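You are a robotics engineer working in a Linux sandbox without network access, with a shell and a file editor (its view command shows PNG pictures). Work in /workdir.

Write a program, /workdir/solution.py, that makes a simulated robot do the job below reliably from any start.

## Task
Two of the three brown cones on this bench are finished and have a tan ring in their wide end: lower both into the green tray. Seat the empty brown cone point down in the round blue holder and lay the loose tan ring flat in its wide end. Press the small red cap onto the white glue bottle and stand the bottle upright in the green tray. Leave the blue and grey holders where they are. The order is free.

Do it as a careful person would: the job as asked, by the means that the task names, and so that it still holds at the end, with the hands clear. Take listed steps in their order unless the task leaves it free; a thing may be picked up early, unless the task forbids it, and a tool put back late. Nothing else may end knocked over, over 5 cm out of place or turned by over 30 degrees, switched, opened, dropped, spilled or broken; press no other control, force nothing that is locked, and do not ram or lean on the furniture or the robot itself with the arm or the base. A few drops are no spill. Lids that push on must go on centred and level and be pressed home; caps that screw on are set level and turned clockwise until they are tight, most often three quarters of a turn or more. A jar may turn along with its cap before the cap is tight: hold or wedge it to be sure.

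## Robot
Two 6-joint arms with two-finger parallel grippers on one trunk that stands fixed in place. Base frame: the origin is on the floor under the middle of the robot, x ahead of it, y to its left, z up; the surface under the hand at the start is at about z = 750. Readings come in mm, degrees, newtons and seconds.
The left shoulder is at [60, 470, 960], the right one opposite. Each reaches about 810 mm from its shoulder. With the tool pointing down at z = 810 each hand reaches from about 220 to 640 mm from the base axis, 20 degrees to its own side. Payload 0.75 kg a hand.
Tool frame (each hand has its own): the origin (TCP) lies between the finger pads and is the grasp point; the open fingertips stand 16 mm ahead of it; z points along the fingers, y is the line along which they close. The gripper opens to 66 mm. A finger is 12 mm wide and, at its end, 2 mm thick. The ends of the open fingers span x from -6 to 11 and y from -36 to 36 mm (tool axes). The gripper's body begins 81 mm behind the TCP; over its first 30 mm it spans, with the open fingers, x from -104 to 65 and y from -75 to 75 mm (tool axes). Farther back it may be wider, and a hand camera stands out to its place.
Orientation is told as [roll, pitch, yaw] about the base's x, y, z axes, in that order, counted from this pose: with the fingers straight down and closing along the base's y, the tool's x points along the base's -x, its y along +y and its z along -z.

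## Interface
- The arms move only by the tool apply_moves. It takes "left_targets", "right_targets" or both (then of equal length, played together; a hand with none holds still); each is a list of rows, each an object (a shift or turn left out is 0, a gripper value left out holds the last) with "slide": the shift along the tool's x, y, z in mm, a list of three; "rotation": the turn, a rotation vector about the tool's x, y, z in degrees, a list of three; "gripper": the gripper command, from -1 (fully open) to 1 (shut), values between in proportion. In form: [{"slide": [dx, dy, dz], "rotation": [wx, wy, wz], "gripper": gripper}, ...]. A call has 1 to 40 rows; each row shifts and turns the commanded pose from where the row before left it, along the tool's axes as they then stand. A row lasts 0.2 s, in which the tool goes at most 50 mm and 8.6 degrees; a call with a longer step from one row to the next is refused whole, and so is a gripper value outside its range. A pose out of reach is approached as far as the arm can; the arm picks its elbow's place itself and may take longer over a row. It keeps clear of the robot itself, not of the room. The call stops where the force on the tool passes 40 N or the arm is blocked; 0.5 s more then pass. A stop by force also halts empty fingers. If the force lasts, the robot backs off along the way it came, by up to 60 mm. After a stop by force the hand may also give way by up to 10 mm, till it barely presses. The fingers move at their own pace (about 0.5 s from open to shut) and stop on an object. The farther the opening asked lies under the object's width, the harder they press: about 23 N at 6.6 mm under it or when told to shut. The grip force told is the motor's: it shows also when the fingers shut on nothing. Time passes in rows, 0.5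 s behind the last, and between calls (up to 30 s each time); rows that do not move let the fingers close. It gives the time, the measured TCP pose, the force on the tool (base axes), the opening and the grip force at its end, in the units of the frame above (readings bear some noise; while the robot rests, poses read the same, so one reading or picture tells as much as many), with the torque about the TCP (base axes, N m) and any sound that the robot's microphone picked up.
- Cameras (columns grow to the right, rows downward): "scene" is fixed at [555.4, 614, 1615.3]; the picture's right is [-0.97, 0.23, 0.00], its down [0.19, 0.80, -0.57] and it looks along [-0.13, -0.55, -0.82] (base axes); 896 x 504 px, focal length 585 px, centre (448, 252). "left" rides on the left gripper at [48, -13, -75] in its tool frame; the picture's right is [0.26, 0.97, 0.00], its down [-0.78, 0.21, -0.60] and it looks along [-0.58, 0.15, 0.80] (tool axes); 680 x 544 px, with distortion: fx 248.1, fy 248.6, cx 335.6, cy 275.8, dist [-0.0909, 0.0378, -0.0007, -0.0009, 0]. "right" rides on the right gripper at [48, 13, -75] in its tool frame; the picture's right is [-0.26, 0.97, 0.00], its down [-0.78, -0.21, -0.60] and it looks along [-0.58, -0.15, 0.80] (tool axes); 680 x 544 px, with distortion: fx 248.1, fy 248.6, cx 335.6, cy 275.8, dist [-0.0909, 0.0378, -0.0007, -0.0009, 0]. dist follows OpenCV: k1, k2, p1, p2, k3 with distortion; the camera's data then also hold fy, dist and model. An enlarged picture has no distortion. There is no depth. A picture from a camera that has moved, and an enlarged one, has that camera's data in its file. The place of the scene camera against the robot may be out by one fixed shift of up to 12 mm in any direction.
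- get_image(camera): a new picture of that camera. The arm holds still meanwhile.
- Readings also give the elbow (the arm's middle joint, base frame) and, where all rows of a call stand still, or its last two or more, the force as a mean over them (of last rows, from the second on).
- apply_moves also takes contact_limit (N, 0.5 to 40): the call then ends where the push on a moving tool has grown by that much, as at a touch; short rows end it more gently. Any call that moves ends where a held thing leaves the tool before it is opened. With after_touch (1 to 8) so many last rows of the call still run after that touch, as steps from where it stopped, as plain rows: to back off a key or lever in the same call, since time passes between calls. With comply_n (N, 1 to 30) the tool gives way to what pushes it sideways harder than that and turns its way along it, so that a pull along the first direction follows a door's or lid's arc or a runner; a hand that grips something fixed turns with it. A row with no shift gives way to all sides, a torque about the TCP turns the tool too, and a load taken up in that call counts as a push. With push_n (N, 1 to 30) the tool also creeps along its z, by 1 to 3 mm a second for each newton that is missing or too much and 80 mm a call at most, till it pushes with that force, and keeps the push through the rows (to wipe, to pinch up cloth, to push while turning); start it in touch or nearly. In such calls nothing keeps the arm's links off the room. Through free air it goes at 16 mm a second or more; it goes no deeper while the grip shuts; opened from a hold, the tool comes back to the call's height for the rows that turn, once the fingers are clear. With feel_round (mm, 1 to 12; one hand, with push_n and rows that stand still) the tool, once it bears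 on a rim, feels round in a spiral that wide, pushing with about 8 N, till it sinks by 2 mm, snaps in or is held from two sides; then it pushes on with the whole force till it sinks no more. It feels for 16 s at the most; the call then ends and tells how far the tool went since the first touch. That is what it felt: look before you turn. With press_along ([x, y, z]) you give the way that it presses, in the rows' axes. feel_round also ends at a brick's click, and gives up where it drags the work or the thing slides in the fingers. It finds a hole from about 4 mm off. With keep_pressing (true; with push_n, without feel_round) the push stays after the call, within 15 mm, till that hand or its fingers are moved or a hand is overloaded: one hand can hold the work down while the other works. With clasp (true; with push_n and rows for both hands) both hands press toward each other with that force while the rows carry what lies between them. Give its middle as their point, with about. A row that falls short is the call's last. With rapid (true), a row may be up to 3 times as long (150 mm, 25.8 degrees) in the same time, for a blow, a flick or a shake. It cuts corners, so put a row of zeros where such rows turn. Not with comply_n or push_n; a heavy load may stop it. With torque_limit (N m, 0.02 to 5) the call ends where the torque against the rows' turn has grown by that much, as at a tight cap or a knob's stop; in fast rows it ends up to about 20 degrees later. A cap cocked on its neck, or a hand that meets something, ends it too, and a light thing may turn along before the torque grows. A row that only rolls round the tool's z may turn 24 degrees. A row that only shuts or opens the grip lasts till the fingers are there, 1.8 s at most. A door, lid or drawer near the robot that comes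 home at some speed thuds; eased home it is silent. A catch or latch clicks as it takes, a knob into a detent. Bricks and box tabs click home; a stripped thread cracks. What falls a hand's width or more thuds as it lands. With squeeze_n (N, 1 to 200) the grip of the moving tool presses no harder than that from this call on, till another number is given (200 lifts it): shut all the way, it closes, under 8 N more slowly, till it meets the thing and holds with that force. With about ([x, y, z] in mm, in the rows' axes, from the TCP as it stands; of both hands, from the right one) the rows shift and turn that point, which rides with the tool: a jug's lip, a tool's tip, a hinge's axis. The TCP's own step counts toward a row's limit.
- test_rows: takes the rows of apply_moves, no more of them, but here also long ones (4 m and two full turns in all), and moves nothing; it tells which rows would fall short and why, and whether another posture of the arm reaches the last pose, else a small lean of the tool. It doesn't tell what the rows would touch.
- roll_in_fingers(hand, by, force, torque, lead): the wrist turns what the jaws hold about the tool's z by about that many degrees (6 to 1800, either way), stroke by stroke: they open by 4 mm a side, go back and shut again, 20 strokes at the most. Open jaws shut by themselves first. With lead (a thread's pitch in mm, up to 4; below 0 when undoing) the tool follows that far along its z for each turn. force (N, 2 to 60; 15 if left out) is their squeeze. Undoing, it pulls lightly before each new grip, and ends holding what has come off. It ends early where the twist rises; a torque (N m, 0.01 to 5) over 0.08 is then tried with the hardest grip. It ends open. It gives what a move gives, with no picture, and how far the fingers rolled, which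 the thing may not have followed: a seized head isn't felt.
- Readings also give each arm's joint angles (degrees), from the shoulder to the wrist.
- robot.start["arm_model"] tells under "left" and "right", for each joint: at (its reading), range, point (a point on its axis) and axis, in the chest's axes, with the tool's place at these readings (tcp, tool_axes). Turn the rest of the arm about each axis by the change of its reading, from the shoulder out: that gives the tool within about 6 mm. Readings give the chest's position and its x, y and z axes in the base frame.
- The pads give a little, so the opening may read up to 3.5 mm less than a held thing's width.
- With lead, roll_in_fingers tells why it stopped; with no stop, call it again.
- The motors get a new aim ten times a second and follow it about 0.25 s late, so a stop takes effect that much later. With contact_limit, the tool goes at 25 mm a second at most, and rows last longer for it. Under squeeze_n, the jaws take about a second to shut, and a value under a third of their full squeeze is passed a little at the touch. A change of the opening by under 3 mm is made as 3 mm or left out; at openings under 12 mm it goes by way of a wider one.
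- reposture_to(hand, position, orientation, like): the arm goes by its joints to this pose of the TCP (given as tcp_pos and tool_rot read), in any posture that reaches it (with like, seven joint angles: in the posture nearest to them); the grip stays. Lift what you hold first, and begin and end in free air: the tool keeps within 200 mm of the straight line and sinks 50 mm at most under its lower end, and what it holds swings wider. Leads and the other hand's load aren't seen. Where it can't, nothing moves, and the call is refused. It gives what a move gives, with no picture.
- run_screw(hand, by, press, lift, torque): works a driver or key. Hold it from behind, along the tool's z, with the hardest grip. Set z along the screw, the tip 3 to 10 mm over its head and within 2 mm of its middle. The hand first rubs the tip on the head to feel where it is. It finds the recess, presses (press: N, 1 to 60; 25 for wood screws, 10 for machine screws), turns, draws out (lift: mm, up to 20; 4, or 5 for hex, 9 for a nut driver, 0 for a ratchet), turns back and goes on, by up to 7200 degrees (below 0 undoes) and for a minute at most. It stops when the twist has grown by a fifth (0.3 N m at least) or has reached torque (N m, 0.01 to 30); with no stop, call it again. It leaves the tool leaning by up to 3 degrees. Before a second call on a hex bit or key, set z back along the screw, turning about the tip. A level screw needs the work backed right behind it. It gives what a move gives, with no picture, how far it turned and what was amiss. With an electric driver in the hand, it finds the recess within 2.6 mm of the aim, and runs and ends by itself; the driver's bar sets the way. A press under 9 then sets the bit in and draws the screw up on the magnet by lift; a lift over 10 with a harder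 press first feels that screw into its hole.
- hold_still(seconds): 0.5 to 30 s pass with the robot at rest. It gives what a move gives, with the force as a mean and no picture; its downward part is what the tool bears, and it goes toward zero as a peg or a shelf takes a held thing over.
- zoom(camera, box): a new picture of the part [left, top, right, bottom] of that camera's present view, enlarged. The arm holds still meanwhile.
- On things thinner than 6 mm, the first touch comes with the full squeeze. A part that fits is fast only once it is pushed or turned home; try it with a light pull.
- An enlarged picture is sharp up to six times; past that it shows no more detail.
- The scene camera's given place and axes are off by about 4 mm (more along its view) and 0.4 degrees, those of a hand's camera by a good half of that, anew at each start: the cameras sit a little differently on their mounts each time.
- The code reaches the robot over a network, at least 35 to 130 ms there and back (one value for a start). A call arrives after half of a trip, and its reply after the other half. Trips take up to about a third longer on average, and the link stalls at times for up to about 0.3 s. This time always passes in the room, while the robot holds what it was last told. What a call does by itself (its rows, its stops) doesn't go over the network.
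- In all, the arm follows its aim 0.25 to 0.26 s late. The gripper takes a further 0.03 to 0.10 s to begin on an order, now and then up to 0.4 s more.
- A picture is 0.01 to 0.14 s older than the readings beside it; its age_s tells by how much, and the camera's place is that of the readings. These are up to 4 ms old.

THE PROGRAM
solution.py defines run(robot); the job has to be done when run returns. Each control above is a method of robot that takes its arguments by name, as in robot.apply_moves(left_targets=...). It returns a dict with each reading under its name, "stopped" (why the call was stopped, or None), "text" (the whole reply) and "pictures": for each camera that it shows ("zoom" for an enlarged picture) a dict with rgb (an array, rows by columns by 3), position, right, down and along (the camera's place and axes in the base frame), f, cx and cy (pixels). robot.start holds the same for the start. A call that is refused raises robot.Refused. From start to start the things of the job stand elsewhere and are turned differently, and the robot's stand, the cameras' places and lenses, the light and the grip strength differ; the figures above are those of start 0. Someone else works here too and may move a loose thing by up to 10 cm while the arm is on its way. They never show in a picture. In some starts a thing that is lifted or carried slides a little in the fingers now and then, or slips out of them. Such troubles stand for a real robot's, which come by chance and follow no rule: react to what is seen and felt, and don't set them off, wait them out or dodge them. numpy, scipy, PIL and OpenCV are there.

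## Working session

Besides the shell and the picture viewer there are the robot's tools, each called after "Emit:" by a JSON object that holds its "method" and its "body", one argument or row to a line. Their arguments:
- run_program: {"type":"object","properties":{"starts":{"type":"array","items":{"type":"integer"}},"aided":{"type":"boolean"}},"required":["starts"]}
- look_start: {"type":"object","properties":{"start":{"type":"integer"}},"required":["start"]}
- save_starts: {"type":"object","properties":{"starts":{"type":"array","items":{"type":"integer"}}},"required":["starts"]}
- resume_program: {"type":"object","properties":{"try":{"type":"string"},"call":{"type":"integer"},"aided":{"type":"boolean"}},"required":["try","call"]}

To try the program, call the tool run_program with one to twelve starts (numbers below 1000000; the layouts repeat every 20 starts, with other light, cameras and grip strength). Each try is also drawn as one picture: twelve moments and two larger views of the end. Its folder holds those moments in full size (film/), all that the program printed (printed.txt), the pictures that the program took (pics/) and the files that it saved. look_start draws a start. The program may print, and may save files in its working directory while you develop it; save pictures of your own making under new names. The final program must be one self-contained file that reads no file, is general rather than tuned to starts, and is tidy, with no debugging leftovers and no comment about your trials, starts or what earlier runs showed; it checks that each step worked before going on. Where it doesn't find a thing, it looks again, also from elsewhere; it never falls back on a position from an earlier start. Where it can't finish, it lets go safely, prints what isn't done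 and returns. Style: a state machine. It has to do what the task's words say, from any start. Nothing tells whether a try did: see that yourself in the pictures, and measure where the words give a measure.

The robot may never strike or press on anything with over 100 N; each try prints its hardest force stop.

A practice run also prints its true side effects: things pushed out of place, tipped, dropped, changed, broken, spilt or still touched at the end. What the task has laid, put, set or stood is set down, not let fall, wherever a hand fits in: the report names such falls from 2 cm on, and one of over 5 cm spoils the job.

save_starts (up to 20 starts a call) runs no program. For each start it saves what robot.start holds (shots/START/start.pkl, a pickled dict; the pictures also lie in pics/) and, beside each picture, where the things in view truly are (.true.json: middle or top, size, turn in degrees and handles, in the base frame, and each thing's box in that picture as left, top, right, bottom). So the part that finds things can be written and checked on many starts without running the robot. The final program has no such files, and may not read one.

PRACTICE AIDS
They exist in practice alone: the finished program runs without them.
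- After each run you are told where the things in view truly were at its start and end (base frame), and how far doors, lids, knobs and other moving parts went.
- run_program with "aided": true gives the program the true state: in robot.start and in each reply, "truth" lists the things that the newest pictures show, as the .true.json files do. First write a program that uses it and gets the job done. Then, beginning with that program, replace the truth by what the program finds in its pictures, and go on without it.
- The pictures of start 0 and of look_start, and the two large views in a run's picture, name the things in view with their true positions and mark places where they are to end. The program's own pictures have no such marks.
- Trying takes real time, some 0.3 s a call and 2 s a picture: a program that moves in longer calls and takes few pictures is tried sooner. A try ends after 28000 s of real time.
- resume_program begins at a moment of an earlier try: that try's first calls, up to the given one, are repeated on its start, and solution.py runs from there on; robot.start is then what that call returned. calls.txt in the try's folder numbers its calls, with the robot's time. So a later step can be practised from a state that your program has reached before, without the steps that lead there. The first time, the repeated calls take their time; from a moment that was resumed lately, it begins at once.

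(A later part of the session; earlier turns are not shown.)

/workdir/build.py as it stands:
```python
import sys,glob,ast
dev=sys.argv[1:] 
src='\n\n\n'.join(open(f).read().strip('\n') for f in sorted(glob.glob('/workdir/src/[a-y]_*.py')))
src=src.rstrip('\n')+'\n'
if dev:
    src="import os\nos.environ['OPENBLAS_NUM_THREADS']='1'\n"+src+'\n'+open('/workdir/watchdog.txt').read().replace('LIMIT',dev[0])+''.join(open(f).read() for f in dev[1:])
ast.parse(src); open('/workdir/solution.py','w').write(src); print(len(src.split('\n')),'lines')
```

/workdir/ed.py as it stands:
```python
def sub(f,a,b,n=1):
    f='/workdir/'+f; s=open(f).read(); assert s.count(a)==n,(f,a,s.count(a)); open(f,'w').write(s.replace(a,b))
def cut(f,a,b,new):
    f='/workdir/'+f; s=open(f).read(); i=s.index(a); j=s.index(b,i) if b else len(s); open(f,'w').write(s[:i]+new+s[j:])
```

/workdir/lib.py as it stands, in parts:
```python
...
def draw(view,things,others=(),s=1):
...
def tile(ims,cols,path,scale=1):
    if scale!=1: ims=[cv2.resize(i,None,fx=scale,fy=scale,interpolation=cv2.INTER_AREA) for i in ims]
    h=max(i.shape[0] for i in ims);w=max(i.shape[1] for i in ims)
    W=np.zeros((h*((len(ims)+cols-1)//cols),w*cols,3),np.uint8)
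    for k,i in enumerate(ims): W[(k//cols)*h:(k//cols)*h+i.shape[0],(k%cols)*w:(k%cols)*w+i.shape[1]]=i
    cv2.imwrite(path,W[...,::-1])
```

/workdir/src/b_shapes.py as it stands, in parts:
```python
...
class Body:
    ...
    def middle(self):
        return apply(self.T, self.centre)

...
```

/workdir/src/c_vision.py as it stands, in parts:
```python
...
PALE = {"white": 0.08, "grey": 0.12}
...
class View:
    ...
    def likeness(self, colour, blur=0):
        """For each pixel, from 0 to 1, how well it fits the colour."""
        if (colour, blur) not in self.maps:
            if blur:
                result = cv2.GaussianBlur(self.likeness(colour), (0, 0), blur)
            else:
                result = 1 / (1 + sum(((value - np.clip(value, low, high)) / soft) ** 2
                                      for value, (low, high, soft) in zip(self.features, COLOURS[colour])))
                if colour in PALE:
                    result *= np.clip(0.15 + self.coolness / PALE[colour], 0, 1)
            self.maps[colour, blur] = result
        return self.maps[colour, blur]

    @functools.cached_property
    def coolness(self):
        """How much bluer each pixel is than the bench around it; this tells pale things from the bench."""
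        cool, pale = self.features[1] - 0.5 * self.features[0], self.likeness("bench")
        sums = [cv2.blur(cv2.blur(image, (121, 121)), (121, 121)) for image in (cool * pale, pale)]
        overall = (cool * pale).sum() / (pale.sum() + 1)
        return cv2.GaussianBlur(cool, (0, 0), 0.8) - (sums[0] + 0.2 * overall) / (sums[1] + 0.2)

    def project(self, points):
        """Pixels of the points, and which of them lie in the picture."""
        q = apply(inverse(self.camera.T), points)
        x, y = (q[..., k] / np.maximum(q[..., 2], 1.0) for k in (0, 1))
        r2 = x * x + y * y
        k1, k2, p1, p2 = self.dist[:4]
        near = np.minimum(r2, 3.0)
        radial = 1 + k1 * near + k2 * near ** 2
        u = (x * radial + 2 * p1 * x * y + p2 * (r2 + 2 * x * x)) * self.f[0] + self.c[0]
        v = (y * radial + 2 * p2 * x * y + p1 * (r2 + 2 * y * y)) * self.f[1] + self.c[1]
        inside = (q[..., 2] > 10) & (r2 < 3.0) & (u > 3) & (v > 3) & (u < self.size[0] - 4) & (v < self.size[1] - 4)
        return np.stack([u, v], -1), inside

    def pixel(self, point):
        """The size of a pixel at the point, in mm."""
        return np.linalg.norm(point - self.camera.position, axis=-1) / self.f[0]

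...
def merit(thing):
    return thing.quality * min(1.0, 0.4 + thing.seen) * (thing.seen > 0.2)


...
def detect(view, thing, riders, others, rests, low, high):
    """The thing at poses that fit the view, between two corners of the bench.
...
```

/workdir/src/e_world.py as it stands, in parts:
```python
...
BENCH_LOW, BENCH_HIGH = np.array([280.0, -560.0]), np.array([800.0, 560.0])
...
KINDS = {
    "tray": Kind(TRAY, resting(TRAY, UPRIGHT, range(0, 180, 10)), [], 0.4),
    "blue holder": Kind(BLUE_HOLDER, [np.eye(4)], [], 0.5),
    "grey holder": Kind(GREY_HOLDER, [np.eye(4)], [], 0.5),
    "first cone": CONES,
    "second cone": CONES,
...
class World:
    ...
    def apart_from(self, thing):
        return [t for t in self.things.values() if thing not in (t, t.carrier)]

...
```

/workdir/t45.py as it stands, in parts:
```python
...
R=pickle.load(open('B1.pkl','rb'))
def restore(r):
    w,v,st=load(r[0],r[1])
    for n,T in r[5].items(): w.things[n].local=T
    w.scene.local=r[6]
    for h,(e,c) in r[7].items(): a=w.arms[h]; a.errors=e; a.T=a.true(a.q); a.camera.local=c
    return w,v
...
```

```bash
cd /workdir; tail -n 60 src/e_world.py; cat src/f_plan.py
```

```text
            return False
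        kind = KINDS[name]
        thing = self.things.get(name) or Thing(name, kind.shape, np.eye(4))
        earlier = max(thing.witnesses.values(), default=0) if near is None else merit(thing) + 0.15
        best, to_beat = None, max(kind.sure, merit(thing) + 0.15, earlier + 0.1)
        for trial, handicap in self.candidates(view, thing, near) if to_beat < 1 else ():
            if merit(trial) - handicap > to_beat and trial.seen > 0.35:
                best, to_beat = trial, merit(trial) - handicap
            if to_beat > 0.93:
                break
        if best is None:
            return False
        thing.local = pose(best.position, thing.T[:3, :3]) if thing.shape in HOLDERS else best.local
        thing.carrier, thing.tan_seen = best.carrier, []
        thing.witnesses = {view.viewpoint: merit(best)}
        if best.carrier:
            self.perch(thing, best.local)
        else:
            self.put(thing)
        fit = Fit(self.belief, view, [thing], self.things.values())
        fit.refine()
        fit.keep()
        return True

    def look(self, view, wanted=None):
        """Takes the view in. Returns the things that have turned up elsewhere in it."""
        arm = view.camera.carrier
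        if arm and arm.held:
            self.follow_slide(view, arm.held)
        self.update(view)
        suspect = [t for t in self.things.values() if t.carrier is None and t.seen > 0.4 and t.shape is not TRAY
                   and (t.trust < 0 or t is wanted and t.quality < KINDS[t.name].sure)]
        return [t for t in suspect if self.find(view, t.name, t.middle)]

    def note_tan(self, view, cone):
        """Notes how much tan the cone shows in its wide end, if the view can tell."""
        points = apply(cone.T, np.vstack([loop(radius, 88) for radius in (17, 21, 25)]))
        uv, inside = view.project(points)
        inside &= ~view.hidden(points, [t for t in self.things.values() if t.carrier is not cone] + view.blinds)
        if inside.mean() > 0.3 and merit(cone) > 0.3:
            cone.tan_seen.append(sample(view.likeness("tan"), uv[inside]).mean())

    def sort_cones(self, view):
        """Names the untouched cones after what their wide ends show; the one in the blue holder is the first."""
        cones = [t for t in self.things.values() if t.shape is CONE and not t.handled]
        for cone in cones:
            self.note_tan(view, cone)
        for cone in cones:
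            del self.things[cone.name]

        def misfit(cone, name):
            in_blue = self.holder_of(cone) is self.things.get("blue holder", cone)
            tan = np.mean(cone.tan_seen or 0.55)
            return abs(tan - (name != "empty cone")) + 0.01 * (in_blue != (name == "first cone"))

        free = [name for name, kind in KINDS.items() if kind is CONES and name not in self.things]
        names = min(itertools.permutations(free, len(cones)), key=lambda names: sum(map(misfit, cones, names)))
        for cone, name in zip(cones, names):
            cone.name, self.things[name] = name, cone

# ---------------------------------------------------------------- planning

ROOMY = 30.0
CONE_CENTROID = 66.0
LAST_RESORT = 100.0
MOST_WAYS = 300
Way = collections.namedtuple("Way", "cost arm pose q")


class Obstacles:
    """What a moving hand has to keep clear of. Fingers and load may come close to the things aimed at."""

    def __init__(self, world, arm, aimed_at=(), carried=None):
        things = [t for t in world.things.values() if carried is None or carried not in (t, t.carrier)]
        things += [part for other in world.arms.values() if other is not arm for part in other.hand()]
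        clouds = [(t, apply(t.T, t.shape.cloud)) for t in things]
        self.all = cKDTree(np.vstack([cloud for _, cloud in clouds]))
        self.beside = cKDTree(np.vstack([c for t, c in clouds if t not in aimed_at and t.carrier not in aimed_at]))

    def room(self, solids, T, exact=True):
        """The room that the solids, posed in the tool frame, have at T. Inexact: of their corners only."""
        room = np.full(T.shape[:-2], ROOMY)
        for solid in solids:
            S = T @ solid.local
            points = solid.shape.corners @ np.swapaxes(S[..., :3, :3], -1, -2) + S[..., None, :3, 3]
            bulky = solid.name in ("palm", "wrist")
            tree = self.all if bulky else self.beside
            if exact:
                near = tree.data[tree.query_ball_point(apply(S, solid.centre), solid.shape.radius + ROOMY)]
                gap = min(part.gap(apply(inverse(S), near), ROOMY) for part in solid.shape.parts)
            else:
                gap = tree.query(points, distance_upper_bound=ROOMY)[0].min(-1)
            room = np.minimum(room, np.minimum(gap, PLATFORM.depths(points).min(-1)) + (0 if bulky else 4))
            if solid.shape.colour == "black":
                room = np.minimum(room, points[..., 2].min(-1) - BENCH_Z + (0 if bulky else 6))
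        return room


def load_of(world, thing, grip):
    """The thing and what rides on it, as solids in the tool frame."""
    return [thing.at(inverse(grip))] + [t.at(inverse(grip) @ t.local) for t in world.riders(thing)]


def postures(arm, runs):
    """The best joints for each run of tool poses, and how awkward they are (infinite if unusable)."""
    q = arm.solve(runs)
    usable = ((q > LOWEST_JOINTS) & (q < HIGHEST_JOINTS)).all((-1, -2)) \
        & (np.abs(q[..., 4]) > SINGULAR_PITCH).all(-1) & (np.ptp(q, axis=-2) < 50).all(-1)
    cost = (0.15 * np.maximum(70 - q[..., 2], 0) + 0.25 * np.maximum(28 - np.abs(q[..., 4]), 0)
            + 0.01 * np.abs(q[..., 3]) + 0.05 * np.maximum(np.abs(q[..., 3]) - 100, 0) + 0.005 * np.abs(q[..., 5]))
    cost = np.where(usable, cost.max(-1), np.inf)
    best = cost.argmin(0), np.arange(len(runs))
    return q[best], cost[best]


def backed(T, distance):
    return shifted(T, -distance * T[..., :3, 2])


def cramp(room):
    return np.interp(room, (0, 6, 12, 25), (LAST_RESORT, 7.4, 2.6, 0), left=np.inf)


def ways(arm, poses, runs, costs, bound, room):
    """The poses whose runs the arm can make, cheapest first. The exact room is only reckoned when needed."""
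    q, awkward = postures(arm, runs)
    costs = costs + awkward
    usable = np.flatnonzero(costs < np.inf)
    queue = sorted((cost, False, k) for cost, k in zip(costs[usable] + cramp(bound(runs[usable])), usable))[:MOST_WAYS]
    while queue and queue[0][0] < np.inf:
        cost, checked, k = heapq.heappop(queue)
        if checked:
            yield Way(cost, arm, poses[k], q[k, 0])
        else:
            heapq.heappush(queue, (costs[k] + cramp(room(poses[k], runs[k])), True, k))


def lying(thing):
    return tilt(thing.T) > 30 and KINDS[thing.name].lying is not None


def closed_on(thing, tool):
    """The tool's pose in the thing's frame once the fingers have closed and turned a lying thing square."""
    axis, across = thing.T[:3, 2], tool[:3, 1]
    turn = np.degrees(np.arctan(axis @ across / (np.cross(axis, UP) @ across))) if lying(thing) else 0
    return inverse(nudged(thing.T, turn * np.eye(6)[5], apply(tool, FINGER_TIP))) @ tool


def grips_on(thing):
    """The tool poses at which the thing may be taken as it rests, and their costs."""
    kind = kind_of(thing)
    frame = pose(apply(thing.T, kind.waist * UP), rot_z(bearing(thing.T[:3, 2]))) if lying(thing) else thing.T
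    T, costs = map(np.array, zip(*(kind.lying if lying(thing) else kind.standing)))
    return frame @ T, costs


def picks(world, arm, thing):
    """Ways to take the thing; their poses are the tool's in the thing's frame."""
    kind, holder = kind_of(thing), world.holder_of(thing) or thing.carrier or thing
    T, costs = grips_on(thing)
    runs = np.stack([backed(T, kind.standoff), backed(T, kind.standoff / 2), T, shifted(T, kind.lift * UP)], 1)
    around, lifting = Obstacles(world, arm, [thing, holder]), Obstacles(world, arm, [holder], thing)
    hand = arm.hand(kind.opening)

    def room(_, run):
        load = load_of(world, thing, closed_on(thing, run[2]))
        return min(*(around.room(hand, T) for T in run[:3]), lifting.room(hand + load, run[3]))

    costs = costs + np.where(T[:, 2, 2] > -0.2, np.inf, 0)
    return ways(arm, inverse(thing.T) @ T, runs, costs, lambda runs: around.room(hand, runs[:, 2], False), room)


def tray_places(world, thing, grip):
    """Poses in the tray's frame at which to let the thing go, with the cost of falling and crowding.

    A cone that is still to come is left the part of the tray that its arm reaches best.
    """
    tray, turns = world.things["tray"], rot_z(np.array(ALL_ROUND))
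    if thing.shape is CONE:
        R = (turns[:, None, None] @ rot_y(np.array([80, 71, 62]))[:, None] @ turns).reshape(-1, 3, 3)
        centroid, gap = CONE_CENTROID, 5.0
    else:
        R, centroid, gap = turns, 30.0, 0.0
    R = R[(R @ grip[:3, 2])[:, 2] < -0.45]
    points = R @ (thing.shape.points - centroid * UP).T
    low, high = points.min(2), points.max(2)
    spots = box(range(-80, 81, 20), range(-100, 101, 20), (TRAY_FLOOR[2],))[:, None]
    to_wall = (TRAY_FLOOR - np.maximum(spots + high, -spots - low))[..., :2].min(-1)
    on_bench = apply(tray.T, spots)
    taken = [t.middle for t in world.things.values() if t is not thing and t.shape in (CONE, BOTTLE)]
    for cone in (world.things.get(name) for name in ("first cone", "second cone")):
        if cone and cone is not thing and thing.shape is CONE and not world.in_tray(cone):
            shoulder = min((arm.shoulder for arm in world.arms.values()), key=lambda s: np.linalg.norm(s - cone.middle))
            handiest = on_bench[np.linalg.norm(on_bench - shoulder, axis=-1).argmin(), 0]
            taken.append(0.25 * tray.position + 0.75 * handiest)
    apart = np.linalg.norm((on_bench - taken)[..., :2], axis=-1).min(1, keepdims=True)
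    costs = (0.4 * (low[:, 2].max(initial=-np.inf) - low[:, 2]) + 0.1 * np.maximum(25 - to_wall, 0)
             + 0.12 * np.maximum(110 - apart, 0) + 2 * (1 + (R @ grip[:3, 2])[:, 2]))
    usable = (to_wall > 8) & (apart > 50)
    return pose(spots + (gap - low[:, 2:]) * UP - centroid * R[:, :, 2], R)[usable], costs[usable]


def seats(thing, grip):
    """Poses in its host's frame at which to let the thing go, with the cost of meeting a socket askew."""
    if thing.shape is RING:
        tips = apply(grip, BLADE_POINTS)[:, 2].min()
        return pose((CONE.height + 3 - tips) * UP, rot_z(np.arange(0, 360, 60))), 0.0
    turns = np.arange(0, 360, 10)
    if thing.shape is CAP:
        return pose(CAP_SEAT * UP, rot_z(turns)), 0.0
    askew = np.abs(wrap(turns, 60))
    return pose((CONE_SEAT + 1 + askew[:, None] / 4) * UP, rot_z(turns)), 0.8 * askew


def hover_height(thing, host):
    return 65.0 if host is None or host.shape in (TRAY, BLUE_HOLDER) else 35.0 if thing.shape is RING else 55.0


def set_downs(world, arm, thing, grip, poses, costs, host=None):
    """Ways to let the held thing go at one of the poses, given in the host's frame or else in the base's."""
    kind = KINDS[thing.name]
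    T = (host.T if host else np.eye(4)) @ poses @ grip
    runs = np.stack([shifted(T, hover_height(thing, host) * UP), T, backed(T, kind.standoff)], 1)
    around = Obstacles(world, arm, [host] if host and host.shape is not TRAY else [], thing)
    hand = arm.hand(kind.opening)
    loaded = hand + load_of(world, thing, grip)

    def room(_, run):
        return min(around.room(loaded, run[0]), around.room(loaded, run[1]), around.room(hand, run[2]))

    return ways(arm, poses, runs, costs, lambda runs: around.room(loaded, runs[:, 1], False), room)


def plan_place(world, arm, thing, host, grip):
    """The best way to bring the thing, held with this grip, to its host, or None."""
    poses, costs = tray_places(world, thing, grip) if host.shape is TRAY else seats(thing, grip)
    return next(set_downs(world, arm, thing, grip, poses, costs, host), None)


def plan_relay(world, arm, host, lay, tool):
    """The best way to lay the held thing down for a better grip by either arm, or None.

    It was lying at the pose lay and was taken from there with the tool at this pose.
    """
    thing, lain = arm.held, arm.held.at(lay)
    spots, clutter = world.free_spots(thing)
    turns = pose(R=rot_z(np.array(ALL_ROUND))) @ pose(-lain.middle * [1, 1, 0])
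    moves = shifted(turns, spots[:, None]).reshape(-1, 4, 4)
    moves = shifted(moves, -apply(lay, thing.shape.points)[:, 2].min() * UP)
    ease = np.full(len(moves), 1e-4)
    square = [T for T, cost in zip(*grips_on(lain)) if cost == LYING_COST]
    for taker, T in itertools.product(world.arms.values(), square):
        if plan_place(world, taker, thing, host, inverse(lay) @ T):
            ease += np.exp(-postures(taker, (moves @ T)[:, None])[1] / 4)
    poses = moves @ tool @ thing.local
    poses = shifted(poses, (BENCH_Z + 2 - apply(poses[0], thing.shape.points)[:, 2].min()) * UP)
    costs = np.repeat(clutter + np.linalg.norm(spots - host.position, axis=1) / 50, len(turns)) - 4 * np.log(ease)
    return next(set_downs(world, arm, thing, inverse(thing.local), poses, costs), None)


def plan_transfer(world, thing, host):
    """The way of taking the thing that serves best for the whole transfer, or None.

    If no grip on a lying thing serves, the easiest one is given, to turn the thing with.
    """
    best, lowest, places = None, np.inf, {}
    for pick in heapq.merge(*(picks(world, arm, thing) for arm in world.arms.values()), key=lambda way: way.cost):
        if kind_of(thing) is LODGED_RING:
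            return pick
        if pick.cost >= lowest:
            break
        grip = closed_on(thing, thing.T @ pick.pose)
        slant = pick.arm, round(bearing(grip[2, ::2]) / 5)
        if slant not in places:
            places[slant] = plan_place(world, pick.arm, thing, host, grip)
        cost = pick.cost + (places[slant].cost if places[slant] else LAST_RESORT if lying(thing) else np.inf)
        if cost < lowest:
            best, lowest = pick, cost
    return best and best._replace(cost=lowest)


def raised(arm, q, height):
    """The joints with the shoulder drawn back until the tool is at least that high."""
    for lift in range(0, 60, 2):
        lifted = q - lift * np.eye(6)[1]
        if arm.true(lifted)[2, 3] >= height:
            break
    return lifted


def stretches(arm, start, end):
    """The joint path, cut in two where the wrist would straighten, which rows cannot pass."""
    if start[4] * end[4] > 0:
        return [arm.swing(start, end, 40)]
    straight = start + (end - start) * start[4] / (start[4] - end[4])
    bend = 0.8 * SINGULAR_PITCH * np.sign(end[4]) * np.eye(6)[4]
    return [arm.swing(start, straight - bend, 40), np.vstack([straight + bend, arm.swing(straight + bend, end, 40)])]


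def travel(world, arm, goal):
    """Takes the arm to these joints: up, across above everything, and down."""
    solids = arm.hand() + (load_of(world, arm.held, inverse(arm.held.local)) if arm.held else [])
    obstacles = Obstacles(world, arm, carried=arm.held)
    for height in range(900, 1200, 30):
        start, end = raised(arm, arm.q, height), raised(arm, goal, height)
        across = stretches(arm, start, end)
        if all(obstacles.room(solids, arm.true(q)) >= ROOMY for q in np.vstack(across)):
            break
    else:
        raise Trouble("no clear way")
    up = arm.swing(arm.q, start, 30) if start[1] < arm.q[1] else np.zeros((0, 6))
    if not arm.in_step:
        if len(up):
            arm.follow(up)
        arm.reposture(start)
    else:
        across[0] = np.vstack([up, across[0]])
    across[-1] = np.vstack([across[-1], arm.swing(end, goal, 25)])
    arm.follow(across[0])
    for stretch in across[1:]:
        arm.reposture(stretch[0])
        arm.follow(stretch[1:])


def park(world, arm):
    """Folds the arm back over the robot's own platform, out of the way and out of the picture."""
    T = pose(arm.shoulder + 265 * level(-60 * arm.outward) + 90 * UP, aim(-60 * arm.outward, 85))
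    goal = solutions(arm.shoulder, T)[0]
    if np.abs(goal - arm.q).max() > 5:
        travel(world, arm, goal)


def go(world, arm, goal):
    """Takes the arm to these joints once the other one is out of the way."""
    for other in world.arms.values():
        if other is not arm:
            park(world, other)
    travel(world, arm, goal)


def lookout(point, arms):
    """An arm and its joints from which its camera overlooks the point."""
    options = []
    for arm in arms:
        axes = [aim(bearing(point - arm.shoulder), dip) for dip in (68, 60, 75, 50)]
        q, cost = postures(arm, np.array([[backed(pose(point + 40 * UP, R), 190 / -R[2, 2])] for R in axes]))
        cost = cost + np.arange(len(axes)) + np.linalg.norm(point - arm.shoulder) / 100
        options.append((cost.min(), arm, q[cost.argmin(), 0]))
    cost, arm, q = min(options, key=lambda option: option[0])
    if np.isinf(cost):
        raise OutOfReach("no view of that place")
    return arm, q
```

```bash
cd /workdir; cat src/g_job.py
```

```text
# ---------------------------------------------------------------- the job

STEPS = {"first cone": "tray", "second cone": "tray", "cap": "bottle", "bottle": "tray",
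         "empty cone": "blue holder", "ring": "empty cone"}
UNDONE = {
    "first cone": "a finished cone is not in the tray",
    "second cone": "a finished cone is not in the tray",
    "cap": "the cap is not pressed onto the bottle",
    "bottle": "the bottle does not stand in the tray",
    "empty cone": "the empty cone is not seated in the blue holder",
    "ring": "the ring does not lie flat in its cone",
}
MOST_ATTEMPTS = 7
MOST_TROUBLES = 25
MOST_LOOKOUTS = 14
SEARCH_GRID = box((420, 640), (0, -200, 200, -400, 400), (BENCH_Z,))
COMFORTABLE = 16.0
CAP_FORCE = 27.0
GUIDING_GAP = 4.5  # opened by this much, the fingers let the ring slide down between them but not aside


class Job:
    """The state machine. Each state is a method that returns the next one."""

    def __init__(self, robot):
        self.world = World(robot)
        self.things = self.world.things
        self.attempts, self.troubles = collections.Counter(), 0
        self.arm = self.thing = self.host = self.pick = self.place = self.origin = self.way_out = None
        self.hopeless, self.calibrated, self.reviewed = set(), False, False
        self.laid, self.fallen = [], set()

    def run(self):
        state = self.survey
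        while state:
            try:
                state = state()
            except (Trouble, ValueError) as trouble:
                print(f"{state.__name__}: {trouble}")
                self.troubles += 1
                state = self.recover if self.troubles < MOST_TROUBLES else self.give_up
        undone = [UNDONE[name] for name in STEPS if not self.done(name)]
        print("Not done: " + "; ".join(undone) if undone else "The job is done.")

    # -------- what is known

    def known(self, name):
        return name in self.things and self.things[name].trust > 0

    def done(self, name):
        if not (self.known(name) and STEPS[name] in self.things):
            return False
        thing, host = self.things[name], self.things[STEPS[name]]
        if name == "ring":
            aside = np.hypot(*apply(thing.local, RING.centre)[:2])
            return thing.carrier is host and tilt(thing.local) < 8 and aside < 2.3
        if name == "cap":
            return thing.carrier is host and self.world.snapped()
        if name == "empty cone":
            return thing.carrier is None and self.world.holder_of(thing) is host and self.world.seated(thing)
        return thing.carrier is None and self.world.in_tray(thing) and (thing.shape is CONE or tilt(thing.T) < 10)

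    def fell(self, name):
        """Whether a thing of its shape has fallen, and this one is nowhere that something was set down."""
        thing = self.things[name]
        return thing.shape in self.fallen and all(np.linalg.norm(thing.middle - spot) > 35 for spot in self.laid)

    def ready(self, name):
        """Whether the step can be begun as things stand. What fell into its place is set down anew."""
        if not (self.known(name) and self.known(STEPS[name])) or self.done(name) and not self.fell(name):
            return False
        host = self.things[STEPS[name]]
        if name == "empty cone":
            return all(self.world.holder_of(t) is not host for t in self.things.values() if t.name != name)
        if name == "ring":
            return self.done("empty cone")
        return name != "cap" or tilt(host.T) < 10

    def doubtful(self):
        """The names of the things that need another look."""
        certain = [t.name for t in self.things.values()
                   if t.trust >= 1 and (t.shape is not CONE or t.handled or t.tan_seen)]
        return [name for name in KINDS if name not in certain and name not in self.hopeless]

    def overlook(self, point, arms):
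        arm, q = lookout(point, arms)
        go(self.world, arm, q)
        return self.world.view(arm.side)

    def views(self):
        """Views of the bench, for as long as something is missing: ever closer and from elsewhere."""
        world = self.world
        world.overview = world.view("scene")
        yield world.overview
        if not self.calibrated:
            for arm in world.arms.values():
                points = [t.position for t in self.things.values() if t.shape is CONE] or [np.r_[450, 0, BENCH_Z]]
                with contextlib.suppress(OutOfReach):
                    yield self.overlook(min(points, key=lambda p: np.linalg.norm(p - arm.shoulder)), [arm])
            self.calibrated = True
        visited = []
        while self.doubtful() and len(visited) < MOST_LOOKOUTS:
            points = [self.things[name].middle for name in self.doubtful() if name in self.things]
            focus = points[0] if points else SEARCH_GRID[0]
            points += sorted(SEARCH_GRID, key=lambda p: np.linalg.norm(p - focus))
            points = [p for p in points if all(np.linalg.norm((p - v)[:2]) > 60 for v in visited)]
            if not points:
                break
            visited.append(np.r_[points[0][:2], BENCH_Z])
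            yield world.zoom(visited[-1], 330)
            if self.doubtful():
                with contextlib.suppress(OutOfReach):
                    yield self.overlook(visited[-1], world.arms.values())

    def sight(self, wanted):
        """Looks through the working hand's camera and makes sure that nothing has moved."""
        world = self.world
        moved = world.look(world.view(self.arm.side), wanted)
        if not moved and wanted.trust <= 0:
            moved = world.look(world.zoom(wanted.middle, 330), wanted)
        if moved:
            raise Trouble(f"the {moved[0].name} has moved")
        if wanted.trust <= 0:
            raise Trouble(f"the {wanted.name} is gone")

    def holding(self):
        return self.arm.opening > KINDS[self.thing.name].widths[0]

    def check_hold(self):
        if not self.holding():
            raise Trouble(f"the fingers do not hold the {self.thing.name}")

    def over_place(self, height):
        """The tool pose that holds the thing this high over its place."""
        return shifted(self.host.T @ self.place.pose, height * UP) @ inverse(self.thing.local)

    def sight_place(self):
        """Looks at the place and at the held thing, which must not have slid far since the plan."""
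        planned = self.over_place(0)
        self.check_hold()
        self.sight(self.host)
        if (np.linalg.norm(difference(self.over_place(0), planned).reshape(2, 3), axis=1) > (12, 8)).any():
            raise Trouble(f"the {self.thing.name} has slid in the fingers")

    def let_go(self):
        arm, kind = self.arm, KINDS[self.thing.name]
        arm.grip(kind.opening)
        self.world.settle(self.thing)
        self.world.jostle(self.host)
        arm.held = None
        for thing in [self.thing] + self.world.riders(self.thing):
            thing.witnesses = {"hand": 0.6}
        self.way_out = backed(arm.T, kind.standoff)

    # -------- states

    def survey(self):
        for arm in self.world.arms.values():
            park(self.world, arm)
        for view in self.views():
            doubtful = self.doubtful()
            self.world.look(view)
            for name in KINDS:
                if name in doubtful + self.doubtful():
                    self.world.find(view, name)
            self.world.sort_cones(view)
        self.hopeless.update(self.doubtful())
        return self.choose

    def choose(self):
        """Takes the first step that can be done in comfort, else the least awkward one."""
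        options = []
        for name, host in STEPS.items():
            if self.ready(name) and self.attempts[name] < MOST_ATTEMPTS:
                way = plan_transfer(self.world, self.things[name], self.things[host])
                if way:
                    cost = way.cost + (2 * LAST_RESORT if name == "bottle" and not self.done("cap") else 0)
                    options.append((cost, name, way))
                    if cost < COMFORTABLE:
                        break
        if not options:
            return self.finish if self.reviewed else self.review
        _, name, self.pick = min(options)
        self.arm, self.thing, self.host = self.pick.arm, self.things[name], self.things[STEPS[name]]
        self.attempts[name] += 1
        self.hopeless.discard(name)
        self.reviewed = False
        return self.approach

    def approach(self):
        arm, thing, grip, kind = self.arm, self.thing, self.pick.pose, kind_of(self.thing)
        arm.grip(kind.opening)
        go(self.world, arm, self.pick.q)
        self.sight(thing)
        self.way_out = backed(thing.T @ grip, kind.standoff)
        if arm.miss(self.way_out) > 4:
            arm.move(self.way_out)
        arm.move(backed(thing.T @ grip, 0.45 * kind.standoff), 12, 2.0)
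        self.sight(thing)
        arm.move(thing.T @ grip, 10, 1.5)
        self.sight(thing)
        if arm.miss(thing.T @ grip) > 2:
            arm.move(thing.T @ grip, 10, 1.5)
        return self.centre if kind is LODGED_RING else self.grip

    def centre(self):
        """Draws a lodged ring to the middle of its cone, and a little beyond for the play in its hole."""
        way = apply(self.host.T, RING_SEAT * UP + RING.centre) - self.thing.middle
        self.arm.move(shifted(self.arm.T, way + 1.5 * unit(way * [1, 1, 0])), 4, 1.5)
        self.way_out = backed(self.arm.T, LODGED_RING.standoff)
        self.world.jostle(self.host)
        self.world.perch(self.thing)
        self.thing.witnesses = {"hand": 0.6}
        return self.check

    def grip(self):
        arm, thing = self.arm, self.thing
        arm.grip(0)
        if not self.holding() or arm.opening > KINDS[thing.name].widths[1]:
            raise Trouble(f"the fingers have missed the {thing.name}")
        holder = self.world.holder_of(thing)
        if holder:
            socket = bearing(thing.T[:3, 0]) + (0 if self.world.seated(thing) else 30)
            holder.local = pose(holder.position, rot_z(socket))
            self.world.jostle(holder)
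        thing.local, thing.carrier = inverse(closed_on(thing, arm.T)), arm
        arm.held, self.origin, self.way_out, thing.handled = thing, (thing.T, arm.T), None, True
        across = apply(thing.local, apply(inverse(thing.local), FINGER_TIP)[2] * UP)[1]
        thing.local = shifted(thing.local, [0, -across, 0])
        self.world.belief.restart(thing, GRIP_SLACK)
        arm.move(shifted(arm.T, KINDS[thing.name].lift * UP), 12)
        return self.carry

    def carry(self):
        self.check_hold()
        self.sight(self.host)
        self.place = plan_place(self.world, self.arm, self.thing, self.host, inverse(self.thing.local))
        if self.place is None:
            return self.put_back
        travel(self.world, self.arm, self.place.q)
        return self.lower

    def lower(self):
        arm, hover = self.arm, hover_height(self.thing, self.host)
        self.sight_place()
        self.way_out = self.over_place(hover)
        arm.move(self.way_out, 12, 3.0)
        if self.host.shape is TRAY:
            arm.move(self.over_place(15), 12)
            self.sight_place()
            arm.move(self.over_place(0), 8, 2.0)
            return self.release
        for _ in range(3):
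            arm.move(self.over_place(hover - 17), 8, 1.0)
            self.sight_place()
            if arm.miss(self.over_place(hover - 17)) < 1.5:
                break
        if self.thing.shape is CAP:
            return self.thread
        arm.move(self.over_place(0), 8, 1.0)
        return self.release

    def thread(self):
        """Feels the cap over the nozzle's tip, varying the aim in depth, which the camera judges least well."""
        arm, tip = self.arm, BOTTLE.height - CAP_SEAT
        for beyond in (-0.5, -2.0, 1.0):
            self.world.look(self.world.zoom(apply(self.host.T, CAP_SEAT * UP), 180))
            offset = beyond * unit((self.thing.position - arm.camera.position) * [1, 1, 0])
            arm.move(shifted(self.over_place(tip + 6), offset), 8, 1.0)
            if arm.probe(shifted(self.over_place(tip - 10), offset)) < 5.5:
                return self.press
            arm.move(self.over_place(tip + 9), 6)
            self.world.jostle(self.host)
            self.sight_place()
        raise Trouble("the cap does not go over the nozzle")

    def press(self):
        arm = self.arm
        if arm.probe(self.over_place(4)) > 12:
            raise Trouble("the cap sticks on the nozzle")
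        arm.move(self.over_place(4), 6, 1.5)
        seated = shifted(arm.T, apply(self.host.T, CAP_SEAT * UP) - self.thing.position)
        arm.press(seated, CAP_FORCE, self.world.snapped)
        if not self.world.snapped() and arm.T[2, 3] < seated[2, 3] - 8:
            raise Trouble("the bottle is not under the cap")
        return self.release

    def release(self):
        thing = self.thing
        self.check_hold()
        if thing.shape is RING:
            self.arm.grip(self.arm.opening + GUIDING_GAP)
        self.let_go()
        if thing.name in PERCHES:
            self.world.perch(thing)
        else:
            self.laid.append(thing.middle)
        return self.check

    def check(self):
        world = self.world
        self.arm.move(self.way_out, 10)
        self.way_out = None
        world.look(world.view(self.arm.side), self.thing)
        if self.doubtful():
            world.look(world.zoom(self.thing.middle, 330))
        return self.survey if self.doubtful() else self.choose

    def review(self):
        """Looks the work over once more from close by."""
        self.hopeless.clear()
        for name in ("tray", "blue holder"):
            if self.known(name):
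                with contextlib.suppress(OutOfReach):
                    self.world.look(self.overlook(self.things[name].position, self.world.arms.values()))
        self.reviewed = True
        return self.survey

    def put_back(self):
        """Sets the held thing down where it was taken; if it lay there, then where it can be taken better."""
        arm, thing = self.arm, self.thing
        rest, tool = self.origin
        relay = plan_relay(self.world, arm, self.host, rest, tool) if lying(thing.at(rest)) else None
        T = (relay.pose if relay else rest) @ inverse(thing.local)
        above = shifted(T, KINDS[thing.name].lift * UP)
        if relay or arm.miss(above) > 40:
            travel(self.world, arm, relay.q if relay else arm.nearest(above, self.pick.q))
        arm.move(above, 12, 2.0)
        arm.move(T, 8, 2.0)
        self.let_go()
        return self.check

    def recover(self):
        arm, way_out, self.way_out = self.arm, self.way_out, None
        if arm is None:
            return self.survey
        if arm.held:
            arm.grip(0)
        if arm.held and not self.holding():
            height = self.thing.middle[2]
            self.let_go()
            self.way_out = None
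            if self.thing.name not in PERCHES and height > self.thing.middle[2] + 15:
                self.fallen.add(self.thing.shape)
            for thing in [self.thing] + self.world.riders(self.thing):
                thing.witnesses = {}
        if not arm.held:
            arm.grip(KINDS[self.thing.name].opening)
        if way_out is not None:
            arm.move(way_out, 12)
        if arm.held:
            self.attempts[self.thing.name] += 1
            go_on = self.attempts[self.thing.name] < MOST_ATTEMPTS and self.known(self.host.name)
            return self.carry if go_on else self.put_back
        return self.survey

    def give_up(self):
        """Leaves the hands empty and as clear as they will go."""
        arm, thing = self.arm, self.thing
        if arm and arm.held:
            with contextlib.suppress(Trouble):
                self.put_back()
            if arm.held:
                with contextlib.suppress(Trouble):
                    arm.probe(shifted(arm.T, (BENCH_Z - apply(thing.T, thing.shape.points)[:, 2].min()) * UP))
            with contextlib.suppress(Trouble):
                if arm.held:
                    self.let_go()
                arm.move(self.way_out, 10)
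        return self.finish

    def finish(self):
        for arm in self.world.arms.values():
            with contextlib.suppress(Trouble):
                park(self.world, arm)
        return None


def run(robot):
    Job(robot).run()
```

```bash
cd /workdir; cat t47.py; echo ------; cat t44.py; echo -----; cat t40.py; echo ----; cat ck.py; echo ----; cat rp.py; nproc
```

```text
from t45 import *
import multiprocessing as mp, inspect, textwrap
SRC=open('src/c_vision.py').read()
def variant(gain,floor,bias=0.01):
    def coolness(self):
        pale=self.likeness('bench'); W=cv2.blur(cv2.blur(pale,(121,121)),(121,121))+0.2; out=[]
        for f in self.features[:2]:
            out.append(cv2.GaussianBlur(f,(0,0),0.8)-(cv2.blur(cv2.blur(f*pale,(121,121)),(121,121))+0.2*(f*pale).sum()/(pale.sum()+1))/W)
        r,b=out; return np.maximum(b-0.5*r,gain*np.abs(0.8*r+0.6*b)-bias) if gain else b-0.5*r
    View.coolness=functools.cached_property(coolness); View.coolness.__set_name__(View,'coolness')
    i=SRC.index('    def measure('); j=SRC.index('    def agreement'); ns={}
    exec(textwrap.dedent(SRC[i:j]).replace('(0.2 + 0.8 * inner)','(%f + %f * inner)'%(floor,1-floor)),globals(),ns); Outline.measure=ns['measure']
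VAR=eval(sys.argv[1])
def one(r):
    w,v=restore(r); b=w.things['bottle']; oth=w.apart_from(b); out=[]
    for var in VAR:
        variant(*var); v.maps={}; v.__dict__.pop('coolness',None)
        pos=try_out(v,b.at(b.T),[3,3,.5,.5,.5,8],oth)
        rng=np.random.default_rng(r[1]); neg=[]
        for _ in range(4):
            x=try_out(v,b.at(shifted(b.T,rng.uniform(45,110)*level(rng.uniform(0,360)))),[3,3,.5,.5,.5,8],oth+[b])
            if x.seen>0.5: neg.append(x.quality)
        D=list(detect(v,b,[],oth,KINDS['bottle'].usual,b.middle[:2]-200,b.middle[:2]+200))
        D=[x for x in D if x.seen>0.35]
        good=max([merit(x) for x in D if np.linalg.norm(x.middle-b.middle)<12],default=0); bad=max([merit(x) for x in D if np.linalg.norm(x.middle-b.middle)>25],default=0)
        out.append((pos.quality,neg,good,bad))
    return r[2]=='scene',out
with mp.Pool(2) as p: X=p.map(one,R[::3])
for sc in (False,True):
    for k,var in enumerate(VAR):
        Y=[o[k] for s,o in X if s==sc]; pos=[y[0] for y in Y]; neg=sum((y[1] for y in Y),[]); good=np.array([y[2] for y in Y]); bad=np.array([y[3] for y in Y])
        print('scene' if sc else 'hand ',var,'pos',np.percentile(pos,[0,5,25,50]),'neg',np.percentile(neg,[50,90,97,100]),'found',np.percentile(good,[10,25,50]),'false',np.percentile(bad,[50,90,100]),'win %.2f'%np.mean((good>0.45)&(good>bad)))
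------
"""collect hand and scene views of the standing, untouched bottle with a good pose"""
from rp import *
import multiprocessing as mp
def one(d):
    out=[]; s=int(d.split('start')[1])%20; tr=truth_things(s)['bottle']
    fs=sorted(glob.glob(d+'/s[0-9]*.pkl')); sts=[pickle.load(open(f,'rb')) for f in fs]
    # the last belief before the cap is on
    ks=[k for k,st in enumerate(sts) if 'bottle' in st['things'] and st['things']['bottle']['carrier'] is None and (st['things'].get('cap') or {}).get('carrier')!=('thing','bottle') and np.linalg.norm((st['things']['bottle']['local']-tr.T)[:3,3])<22]
    for k in ks:
        if k<3: continue
        w,v,st=load(d,k+1); b=w.things['bottle']
        if not v.covers(b): continue
        if Outline(v,b,list(w.things.values())+v.blinds).count<25: continue
        w.update(v); o=Outline(v,b,list(w.things.values())+v.blinds)
        if o.count/o.total<0.5: continue
        out.append((d,k+1,st['cam'],b.quality,np.linalg.norm(b.middle-v.camera.position),{n:t.local for n,t in w.things.items()},w.scene.local,{h:(a.errors,a.camera.local) for h,a in w.arms.items()}))
    return out
ds=sorted(d for r in ('020','022','024','025','028') for d in glob.glob(f'/workdir/runs/{r}_start*') if os.path.exists(d+'/s001.pkl'))
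with mp.Pool(2) as p: R=sum(p.map(one,ds),[])
pickle.dump(R,open('B1.pkl','wb')); print(len(R))
for c in ('hand','scene'):
    q=[r[3] for r in R if (r[2]=='scene')==(c=='scene')]; print(c,len(q),np.percentile(q,[0,5,10,25,50,75,100]))
-----
"""first scene picture of all logged runs: what is found where"""
from rp import *
import multiprocessing as mp
def one(d):
    s=int(d.split('start')[1])%20
    try: w,v,st=load(d,1)
    except Exception as e: return None
    tr=truth_things(s); out=[]
    w.overview=v
    for n in KINDS:
        w.find(v,n)
    for n in KINDS:
        t=w.things.get(n)
        if not t: out.append('%s-'%n[:4]); continue
        e=min([np.linalg.norm((t.middle-x.middle)[:2]) for x in tr.values() if x.shape is t.shape],default=-1)
        if e>28: out.append('%s!%d(%.2f)'%(n[:4],e,t.trust))
    return d.split('/')[-1],out
ds=sorted(d for d in glob.glob('/workdir/runs/0[12]*_start*') if os.path.exists(d+'/s001.pkl') and int(d.split('/')[-1][:3])>=int(sys.argv[1]))
with mp.Pool(8) as p:
    r=[x for x in p.map(one,ds) if x]
print(len(r))
for d,o in r:
    if o: print(d,*o)
----
"""judge runs from the last truth in the logs is not possible unaided; print digest of troubles per start"""
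import sys,glob,re
for d in sorted(glob.glob('/workdir/runs/'+sys.argv[1]+'_*'),key=lambda d:int(d.split('start')[1])):
    try: L=open(d+'/log.txt').read().split('\n')
    except OSError: continue
    ev=[]; state=''
    for n,l in enumerate(L,1):
        if l.startswith('=='): state=' '.join(l.split(' call')[0].split()[1:])
        if l.startswith('TROUBLE'): ev.append('%d T[%s] %s'%(n,state,l[8:60]))
        elif 'SLIDE' in l:
            v=[float(x) for x in re.findall(r'-?\d+\.?\d*',l)]
            if sum(x*x for x in v[:3])>36: ev.append('%d slide[%s] %s'%(n,state,v))
        elif ' find ' in l and 'True' in l and n>12: ev.append('%d re[%s] %s'%(n,state,re.sub(r'True \S+','',l.strip()[5:]).replace('  ',' ')))
        elif 'pop' in l: ev.append('%d POP'%n)
        elif ' move ' in l and float(re.search(r'miss (\S+)',l).group(1))>4.5: ev.append('%d miss[%s] %s'%(n,state,l[l.index('calls'):][:60]))
    print(d.split('_')[-1],'looks',len(glob.glob(d+'/s*.pkl')))
    for e in ev[:14]: print('    ',e)
----
from lib import *
import types,copy
class FakeRobot:
    Refused=Exception
    def __init__(s): s.start=pickle.load(open('/workdir/shots/0/start.pkl','rb'))
_W={}
def whites(d):
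    if d not in _W:
        _W[d]={c:bench_colour(np.ascontiguousarray(cv2.imread(f'{d}/pics/000_{c}.png')[...,::-1])) for c in ('scene','left','right')}
    return _W[d]
_BASE=[]
def load(d,k):
    """World and view as they were before look k."""
    st=pickle.load(open(f'{d}/s{k:03d}.pkl','rb'))
    if not _BASE: _BASE.append(FakeRobot())
    w=World.__new__(World); w.robot=_BASE[0]; w.belief=Belief(); w.things={}; w.sounds=[]; w.viewpoints=set()
    w.arms={h:Arm(w.robot,h,Belief(),w.sounds) for h in ('left','right')}
    w.scene=Body(st['scene']); w.white=whites(d)
    for h,a in w.arms.items():
        x=st['arms'][h]; a.belief=w.belief; a.q=x['q']; a.errors=x['errors']; a.opening=x['opening']; a.T=a.true(a.q); a.camera.local=x['camera']
    for n,x in st['things'].items():
        t=w.things[n]=Thing(n,KINDS[n].shape,x['local']); t.witnesses=dict(x.get('wit') or {}) or x.get('wit') or {'a':x.get('trust',0),'b':x.get('trust',0)}
    def ref(r): return None if r is None else w.scene if r[0]=='scene' else w.arms[r[1]].camera if r[0]=='camera' else w.arms[r[1]] if r[0]=='arm' else w.things[r[1]]
    for n,x in st['things'].items(): w.things[n].carrier=ref(x['carrier'])
    for h,a in w.arms.items(): a.held=w.things.get(st['arms'][h]['held'])
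    w.belief.covariance=st['cov']; w.belief.spans={ref(o):slice(a,b) for o,a,b in st['spans']}
    pic=dict(st['meta']); pic['rgb']=np.ascontiguousarray(cv2.imread(f'{d}/s{k:03d}.png')[...,::-1])
    return w,w.view(st['cam'],pic),st
TN={'brown':('finished cone','brown cone'),'tan':('tan ring',),'red':('glue bottle cap',),'white':('glue bottle',),'green':('green packing tray',),'blue':('cone holder',),'grey':('cone holder',)}
def errors(w,st):
    """error of each thing against the truth, less the common offset"""
    e={}
    for n,t in w.things.items():
        c=[x for x in st['truth'] or [] if x['name'] in TN[t.shape.colour] and 'centre' in x]
        if c:
            x=min(c,key=lambda x:np.linalg.norm(t.middle-x['centre'])); e[n]=t.middle-x['centre']
    if not e: return e
    good=[v for v in e.values() if np.linalg.norm(v)<25]
    m=np.median(good,axis=0) if good else 0
    return {n:v-m for n,v in e.items()}
def looks(pattern):
    for d in sorted(sum((glob.glob('/workdir/runs/'+p) for p in pattern.split(',')),[])):
        for f in sorted(glob.glob(d+'/s[0-9]*.pkl')): yield d,int(f[-7:-4])
def advance(w,d,k):
    """The view of look k, with the arms moved on but the belief kept."""
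    st=pickle.load(open(f'{d}/s{k:03d}.pkl','rb'))
    for h,a in w.arms.items():
        x=st['arms'][h]; a.take_pose(a.read(x['q']),x['q']); a.opening=x['opening']
    pic=dict(st['meta']); pic['rgb']=np.ascontiguousarray(cv2.imread(f'{d}/s{k:03d}.png')[...,::-1])
    return w.view(st['cam'],pic),st
2
```

```bash
cd /workdir; cp -r src src_v2; python build.py; cp solution.py clean_v2.py; python - <<'E'
from ed import *
cut('src/c_vision.py','                if colour in PALE:\n                    result *=','    def project(','''                if colour in PALE:
                    red, blue = self.tints
                    stark = blue - 0.5 * red
                    if colour == "white":
                        stark = np.maximum(stark, np.abs(1.6 * red + 1.2 * blue) - 0.01)
                    result *= np.clip(0.15 + stark / PALE[colour], 0, 1)
            self.maps[colour, blur] = result
        return self.maps[colour, blur]

    @functools.cached_property
    def tints(self):
        """How much redder and bluer each pixel is than the bench around it, which sets pale things off."""
        def around(image):
            return cv2.blur(cv2.blur(image, (121, 121)), (121, 121)) + 0.2 * image.sum() / (pale.sum() + 1)

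        pale = self.likeness("bench")
        return [cv2.GaussianBlur(tint, (0, 0), 0.8) - around(tint * pale) / (around(pale) + 1e-3)
                for tint in self.features[:2]]

''')
E
python build.py; cat t45.py; cat lib.py | head -60
```

```text
1993 lines
1999 lines
from rp import *
R=pickle.load(open('B1.pkl','rb'))
def restore(r):
    w,v,st=load(r[0],r[1])
    for n,T in r[5].items(): w.things[n].local=T
    w.scene.local=r[6]
    for h,(e,c) in r[7].items(): a=w.arms[h]; a.errors=e; a.T=a.true(a.q); a.camera.local=c
    return w,v
if __name__=='__main__':
    H=sorted([r for r in R if r[2]!='scene'],key=lambda r:r[3]); pick=H[:36:3]; rows=[[],[],[]]
    for r in pick:
        w,v=restore(r); b=w.things['bottle']; u=v.project(b.middle)[0]; n=int(130/v.pixel(b.middle)); print(r[0][-11:],r[1],'%.2f'%r[3],round(r[4]),end='; ')
        crop=lambda im:cv2.resize(cv2.getRectSubPix(im,(n,n),tuple(map(float,u))),(240,240),interpolation=cv2.INTER_CUBIC)
        g=(255*(v.rgb/255.)**0.7).astype(np.uint8)
        rows[0].append(crop(g)); rows[1].append(crop(np.dstack([np.clip(128+v.coolness*700,0,255).astype(np.uint8)]*3)))
        im=crop(g); o=Outline(v,b,list(w.things.values())+v.blinds); off,ww=o.measure(4)
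        for uv,dd,k in zip(o.uv,off,ww): cv2.circle(im,tuple(((uv-u)*240/n+120).round().astype(int)),1,(0,255,0) if abs(dd)<1.5 and k>0.12 else (255,0,255),-1)
        rows[2].append(im)
    tile(sum([rows[j][h*6:h*6+6] for h in (0,1) for j in range(3)],[]),6,'pics/m.png',0.9)
import os
os.environ['OPENBLAS_NUM_THREADS']='1'; os.environ['OMP_NUM_THREADS']='1'
import glob,json,pickle,time,sys
for _f in sorted(glob.glob('/workdir/src/[a-y]_*.py')):
    exec(compile(open(_f).read(),_f,'exec'))
np.set_printoptions(precision=2,suppress=True,linewidth=190)
def loadpic(p):
    c=json.load(open(p+'.json')); c['rgb']=np.ascontiguousarray(cv2.imread(p+'.png')[...,::-1]); return c
def draw(view,things,others=(),s=1):
    im=cv2.resize((255*(view.rgb/255.)**0.7).astype(np.uint8),None,fx=s,fy=s,interpolation=cv2.INTER_CUBIC)
    for t in things:
        o=Outline(view,t,list(things)+list(others)+view.blinds)
        if o.count<1: continue
        off,w=o.measure(4)
        for uv,d,ww in zip(o.uv,off,w):
            col=(0,255,0) if ww>0.4 and abs(d)<1.5 else (255,0,255)
            x,y=np.round((uv+0.5)*s-0.5).astype(int); im[max(y,0):y+2,max(x,0):x+2]=col
    return im
def truth_things(s):
    th={}
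    for c in ['scene','left','right']:
        for t in json.load(open(f'/workdir/shots/{s%20}/pics/000_{c}.true.json'))['things']:
            th[(t['name'],tuple(t.get('centre',t.get('top'))))]=t
    out={}; by=[t['top'][1] for t in th.values() if t['name']=='blue cone holder'][0]
    for t in th.values():
        if 'centre' not in t: continue
        n={'finished cone':('cone',CONE),'brown cone':('empty cone',CONE),'green packing tray':('tray',TRAY),'tan ring':('ring',RING),'glue bottle':('bottle',BOTTLE),'glue bottle cap':('cap',CAP)}.get(t['name'])
        if n is None: continue
        T=pose([*t['centre'][:2],t['foot_top_z'][0]],rot_z(t['yaw'])); name=n[0]
        if name=='cone':
            h='blue' if t['centre'][1]==by else 'grey'; name='first cone' if h=='blue' else 'second cone'
            out[h+' holder']=Thing(h+' holder',BLUE_HOLDER if h=='blue' else GREY_HOLDER,pose([*t['centre'][:2],750]))
        out[name]=Thing(name,n[1],T)
    return out
def tile(ims,cols,path,scale=1):
    if scale!=1: ims=[cv2.resize(i,None,fx=scale,fy=scale,interpolation=cv2.INTER_AREA) for i in ims]
    h=max(i.shape[0] for i in ims);w=max(i.shape[1] for i in ims)
    W=np.zeros((h*((len(ims)+cols-1)//cols),w*cols,3),np.uint8)
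    for k,i in enumerate(ims): W[(k//cols)*h:(k//cols)*h+i.shape[0],(k%cols)*w:(k%cols)*w+i.shape[1]]=i
    cv2.imwrite(path,W[...,::-1])
```

```bash
cd /workdir; cat > t48.py <<'E'
from t45 import *
import multiprocessing as mp
def one(r):
    w,v=restore(r); b=w.things['bottle']; oth=w.apart_from(b)
    D=[x for x in detect(v,b,[],oth,KINDS['bottle'].usual,np.maximum(b.middle[:2]-200,BENCH_LOW),np.minimum(b.middle[:2]+200,BENCH_HIGH)) if x.seen>0.35]
    good=max([merit(x) for x in D if np.linalg.norm(x.middle-b.middle)<12],default=0)
    bad=max([x for x in D if np.linalg.norm(x.middle-b.middle)>25],key=merit,default=None)
    im=None
    if bad is not None and merit(bad)>0.5:
        full=draw(v,[bad],oth,2); u=v.project(bad.middle)[0]*2; n=int(2*200/v.pixel(bad.middle))
        im=cv2.resize(cv2.getRectSubPix(full,(n,n),tuple(map(float,u))),(240,240),interpolation=cv2.INTER_AREA)
        cv2.putText(im,'%.2f/%.2f s%.2f'%(merit(bad),good,bad.seen),(4,14),0,0.5,(255,255,0),1)
    return r[2]=='scene',good,merit(bad) if bad else 0,im
with mp.Pool(2) as p: X=p.map(one,R[::3])
for sc in (False,True):
    g=np.array([x[1] for x in X if x[0]==sc]); b=np.array([x[2] for x in X if x[0]==sc])
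    print(sc,len(g),np.percentile(g,[5,10,25,50]),np.percentile(b,[50,90,100]),[(s,round(np.mean((g>s)&(g>b)),2),round(np.mean((b>s)&(b>g)),2)) for s in (.45,.5,.55,.6)])
I=sorted([x for x in X if x[3] is not None],key=lambda x:-x[2])
tile([x[3] for x in I[:24]],6,'pics/m.png',0.9)
E
time timeout 560 python t48.py
```

```text
False 129 [0.   0.   0.48 0.69] [0.45 0.6  0.76] [(0.45, np.float64(0.74), np.float64(0.1)), (0.5, np.float64(0.71), np.float64(0.07)), (0.55, np.float64(0.7), np.float64(0.05)), (0.6, np.float64(0.64), np.float64(0.02))]
True 37 [0.53 0.65 0.77 0.82] [0.32 0.47 0.52] [(0.45, np.float64(0.95), np.float64(0.03)), (0.5, np.float64(0.95), np.float64(0.0)), (0.55, np.float64(0.95), np.float64(0.0)), (0.6, np.float64(0.92), np.float64(0.0))]
real	0m27.188s
user	0m51.720s
sys	0m0.639s
```

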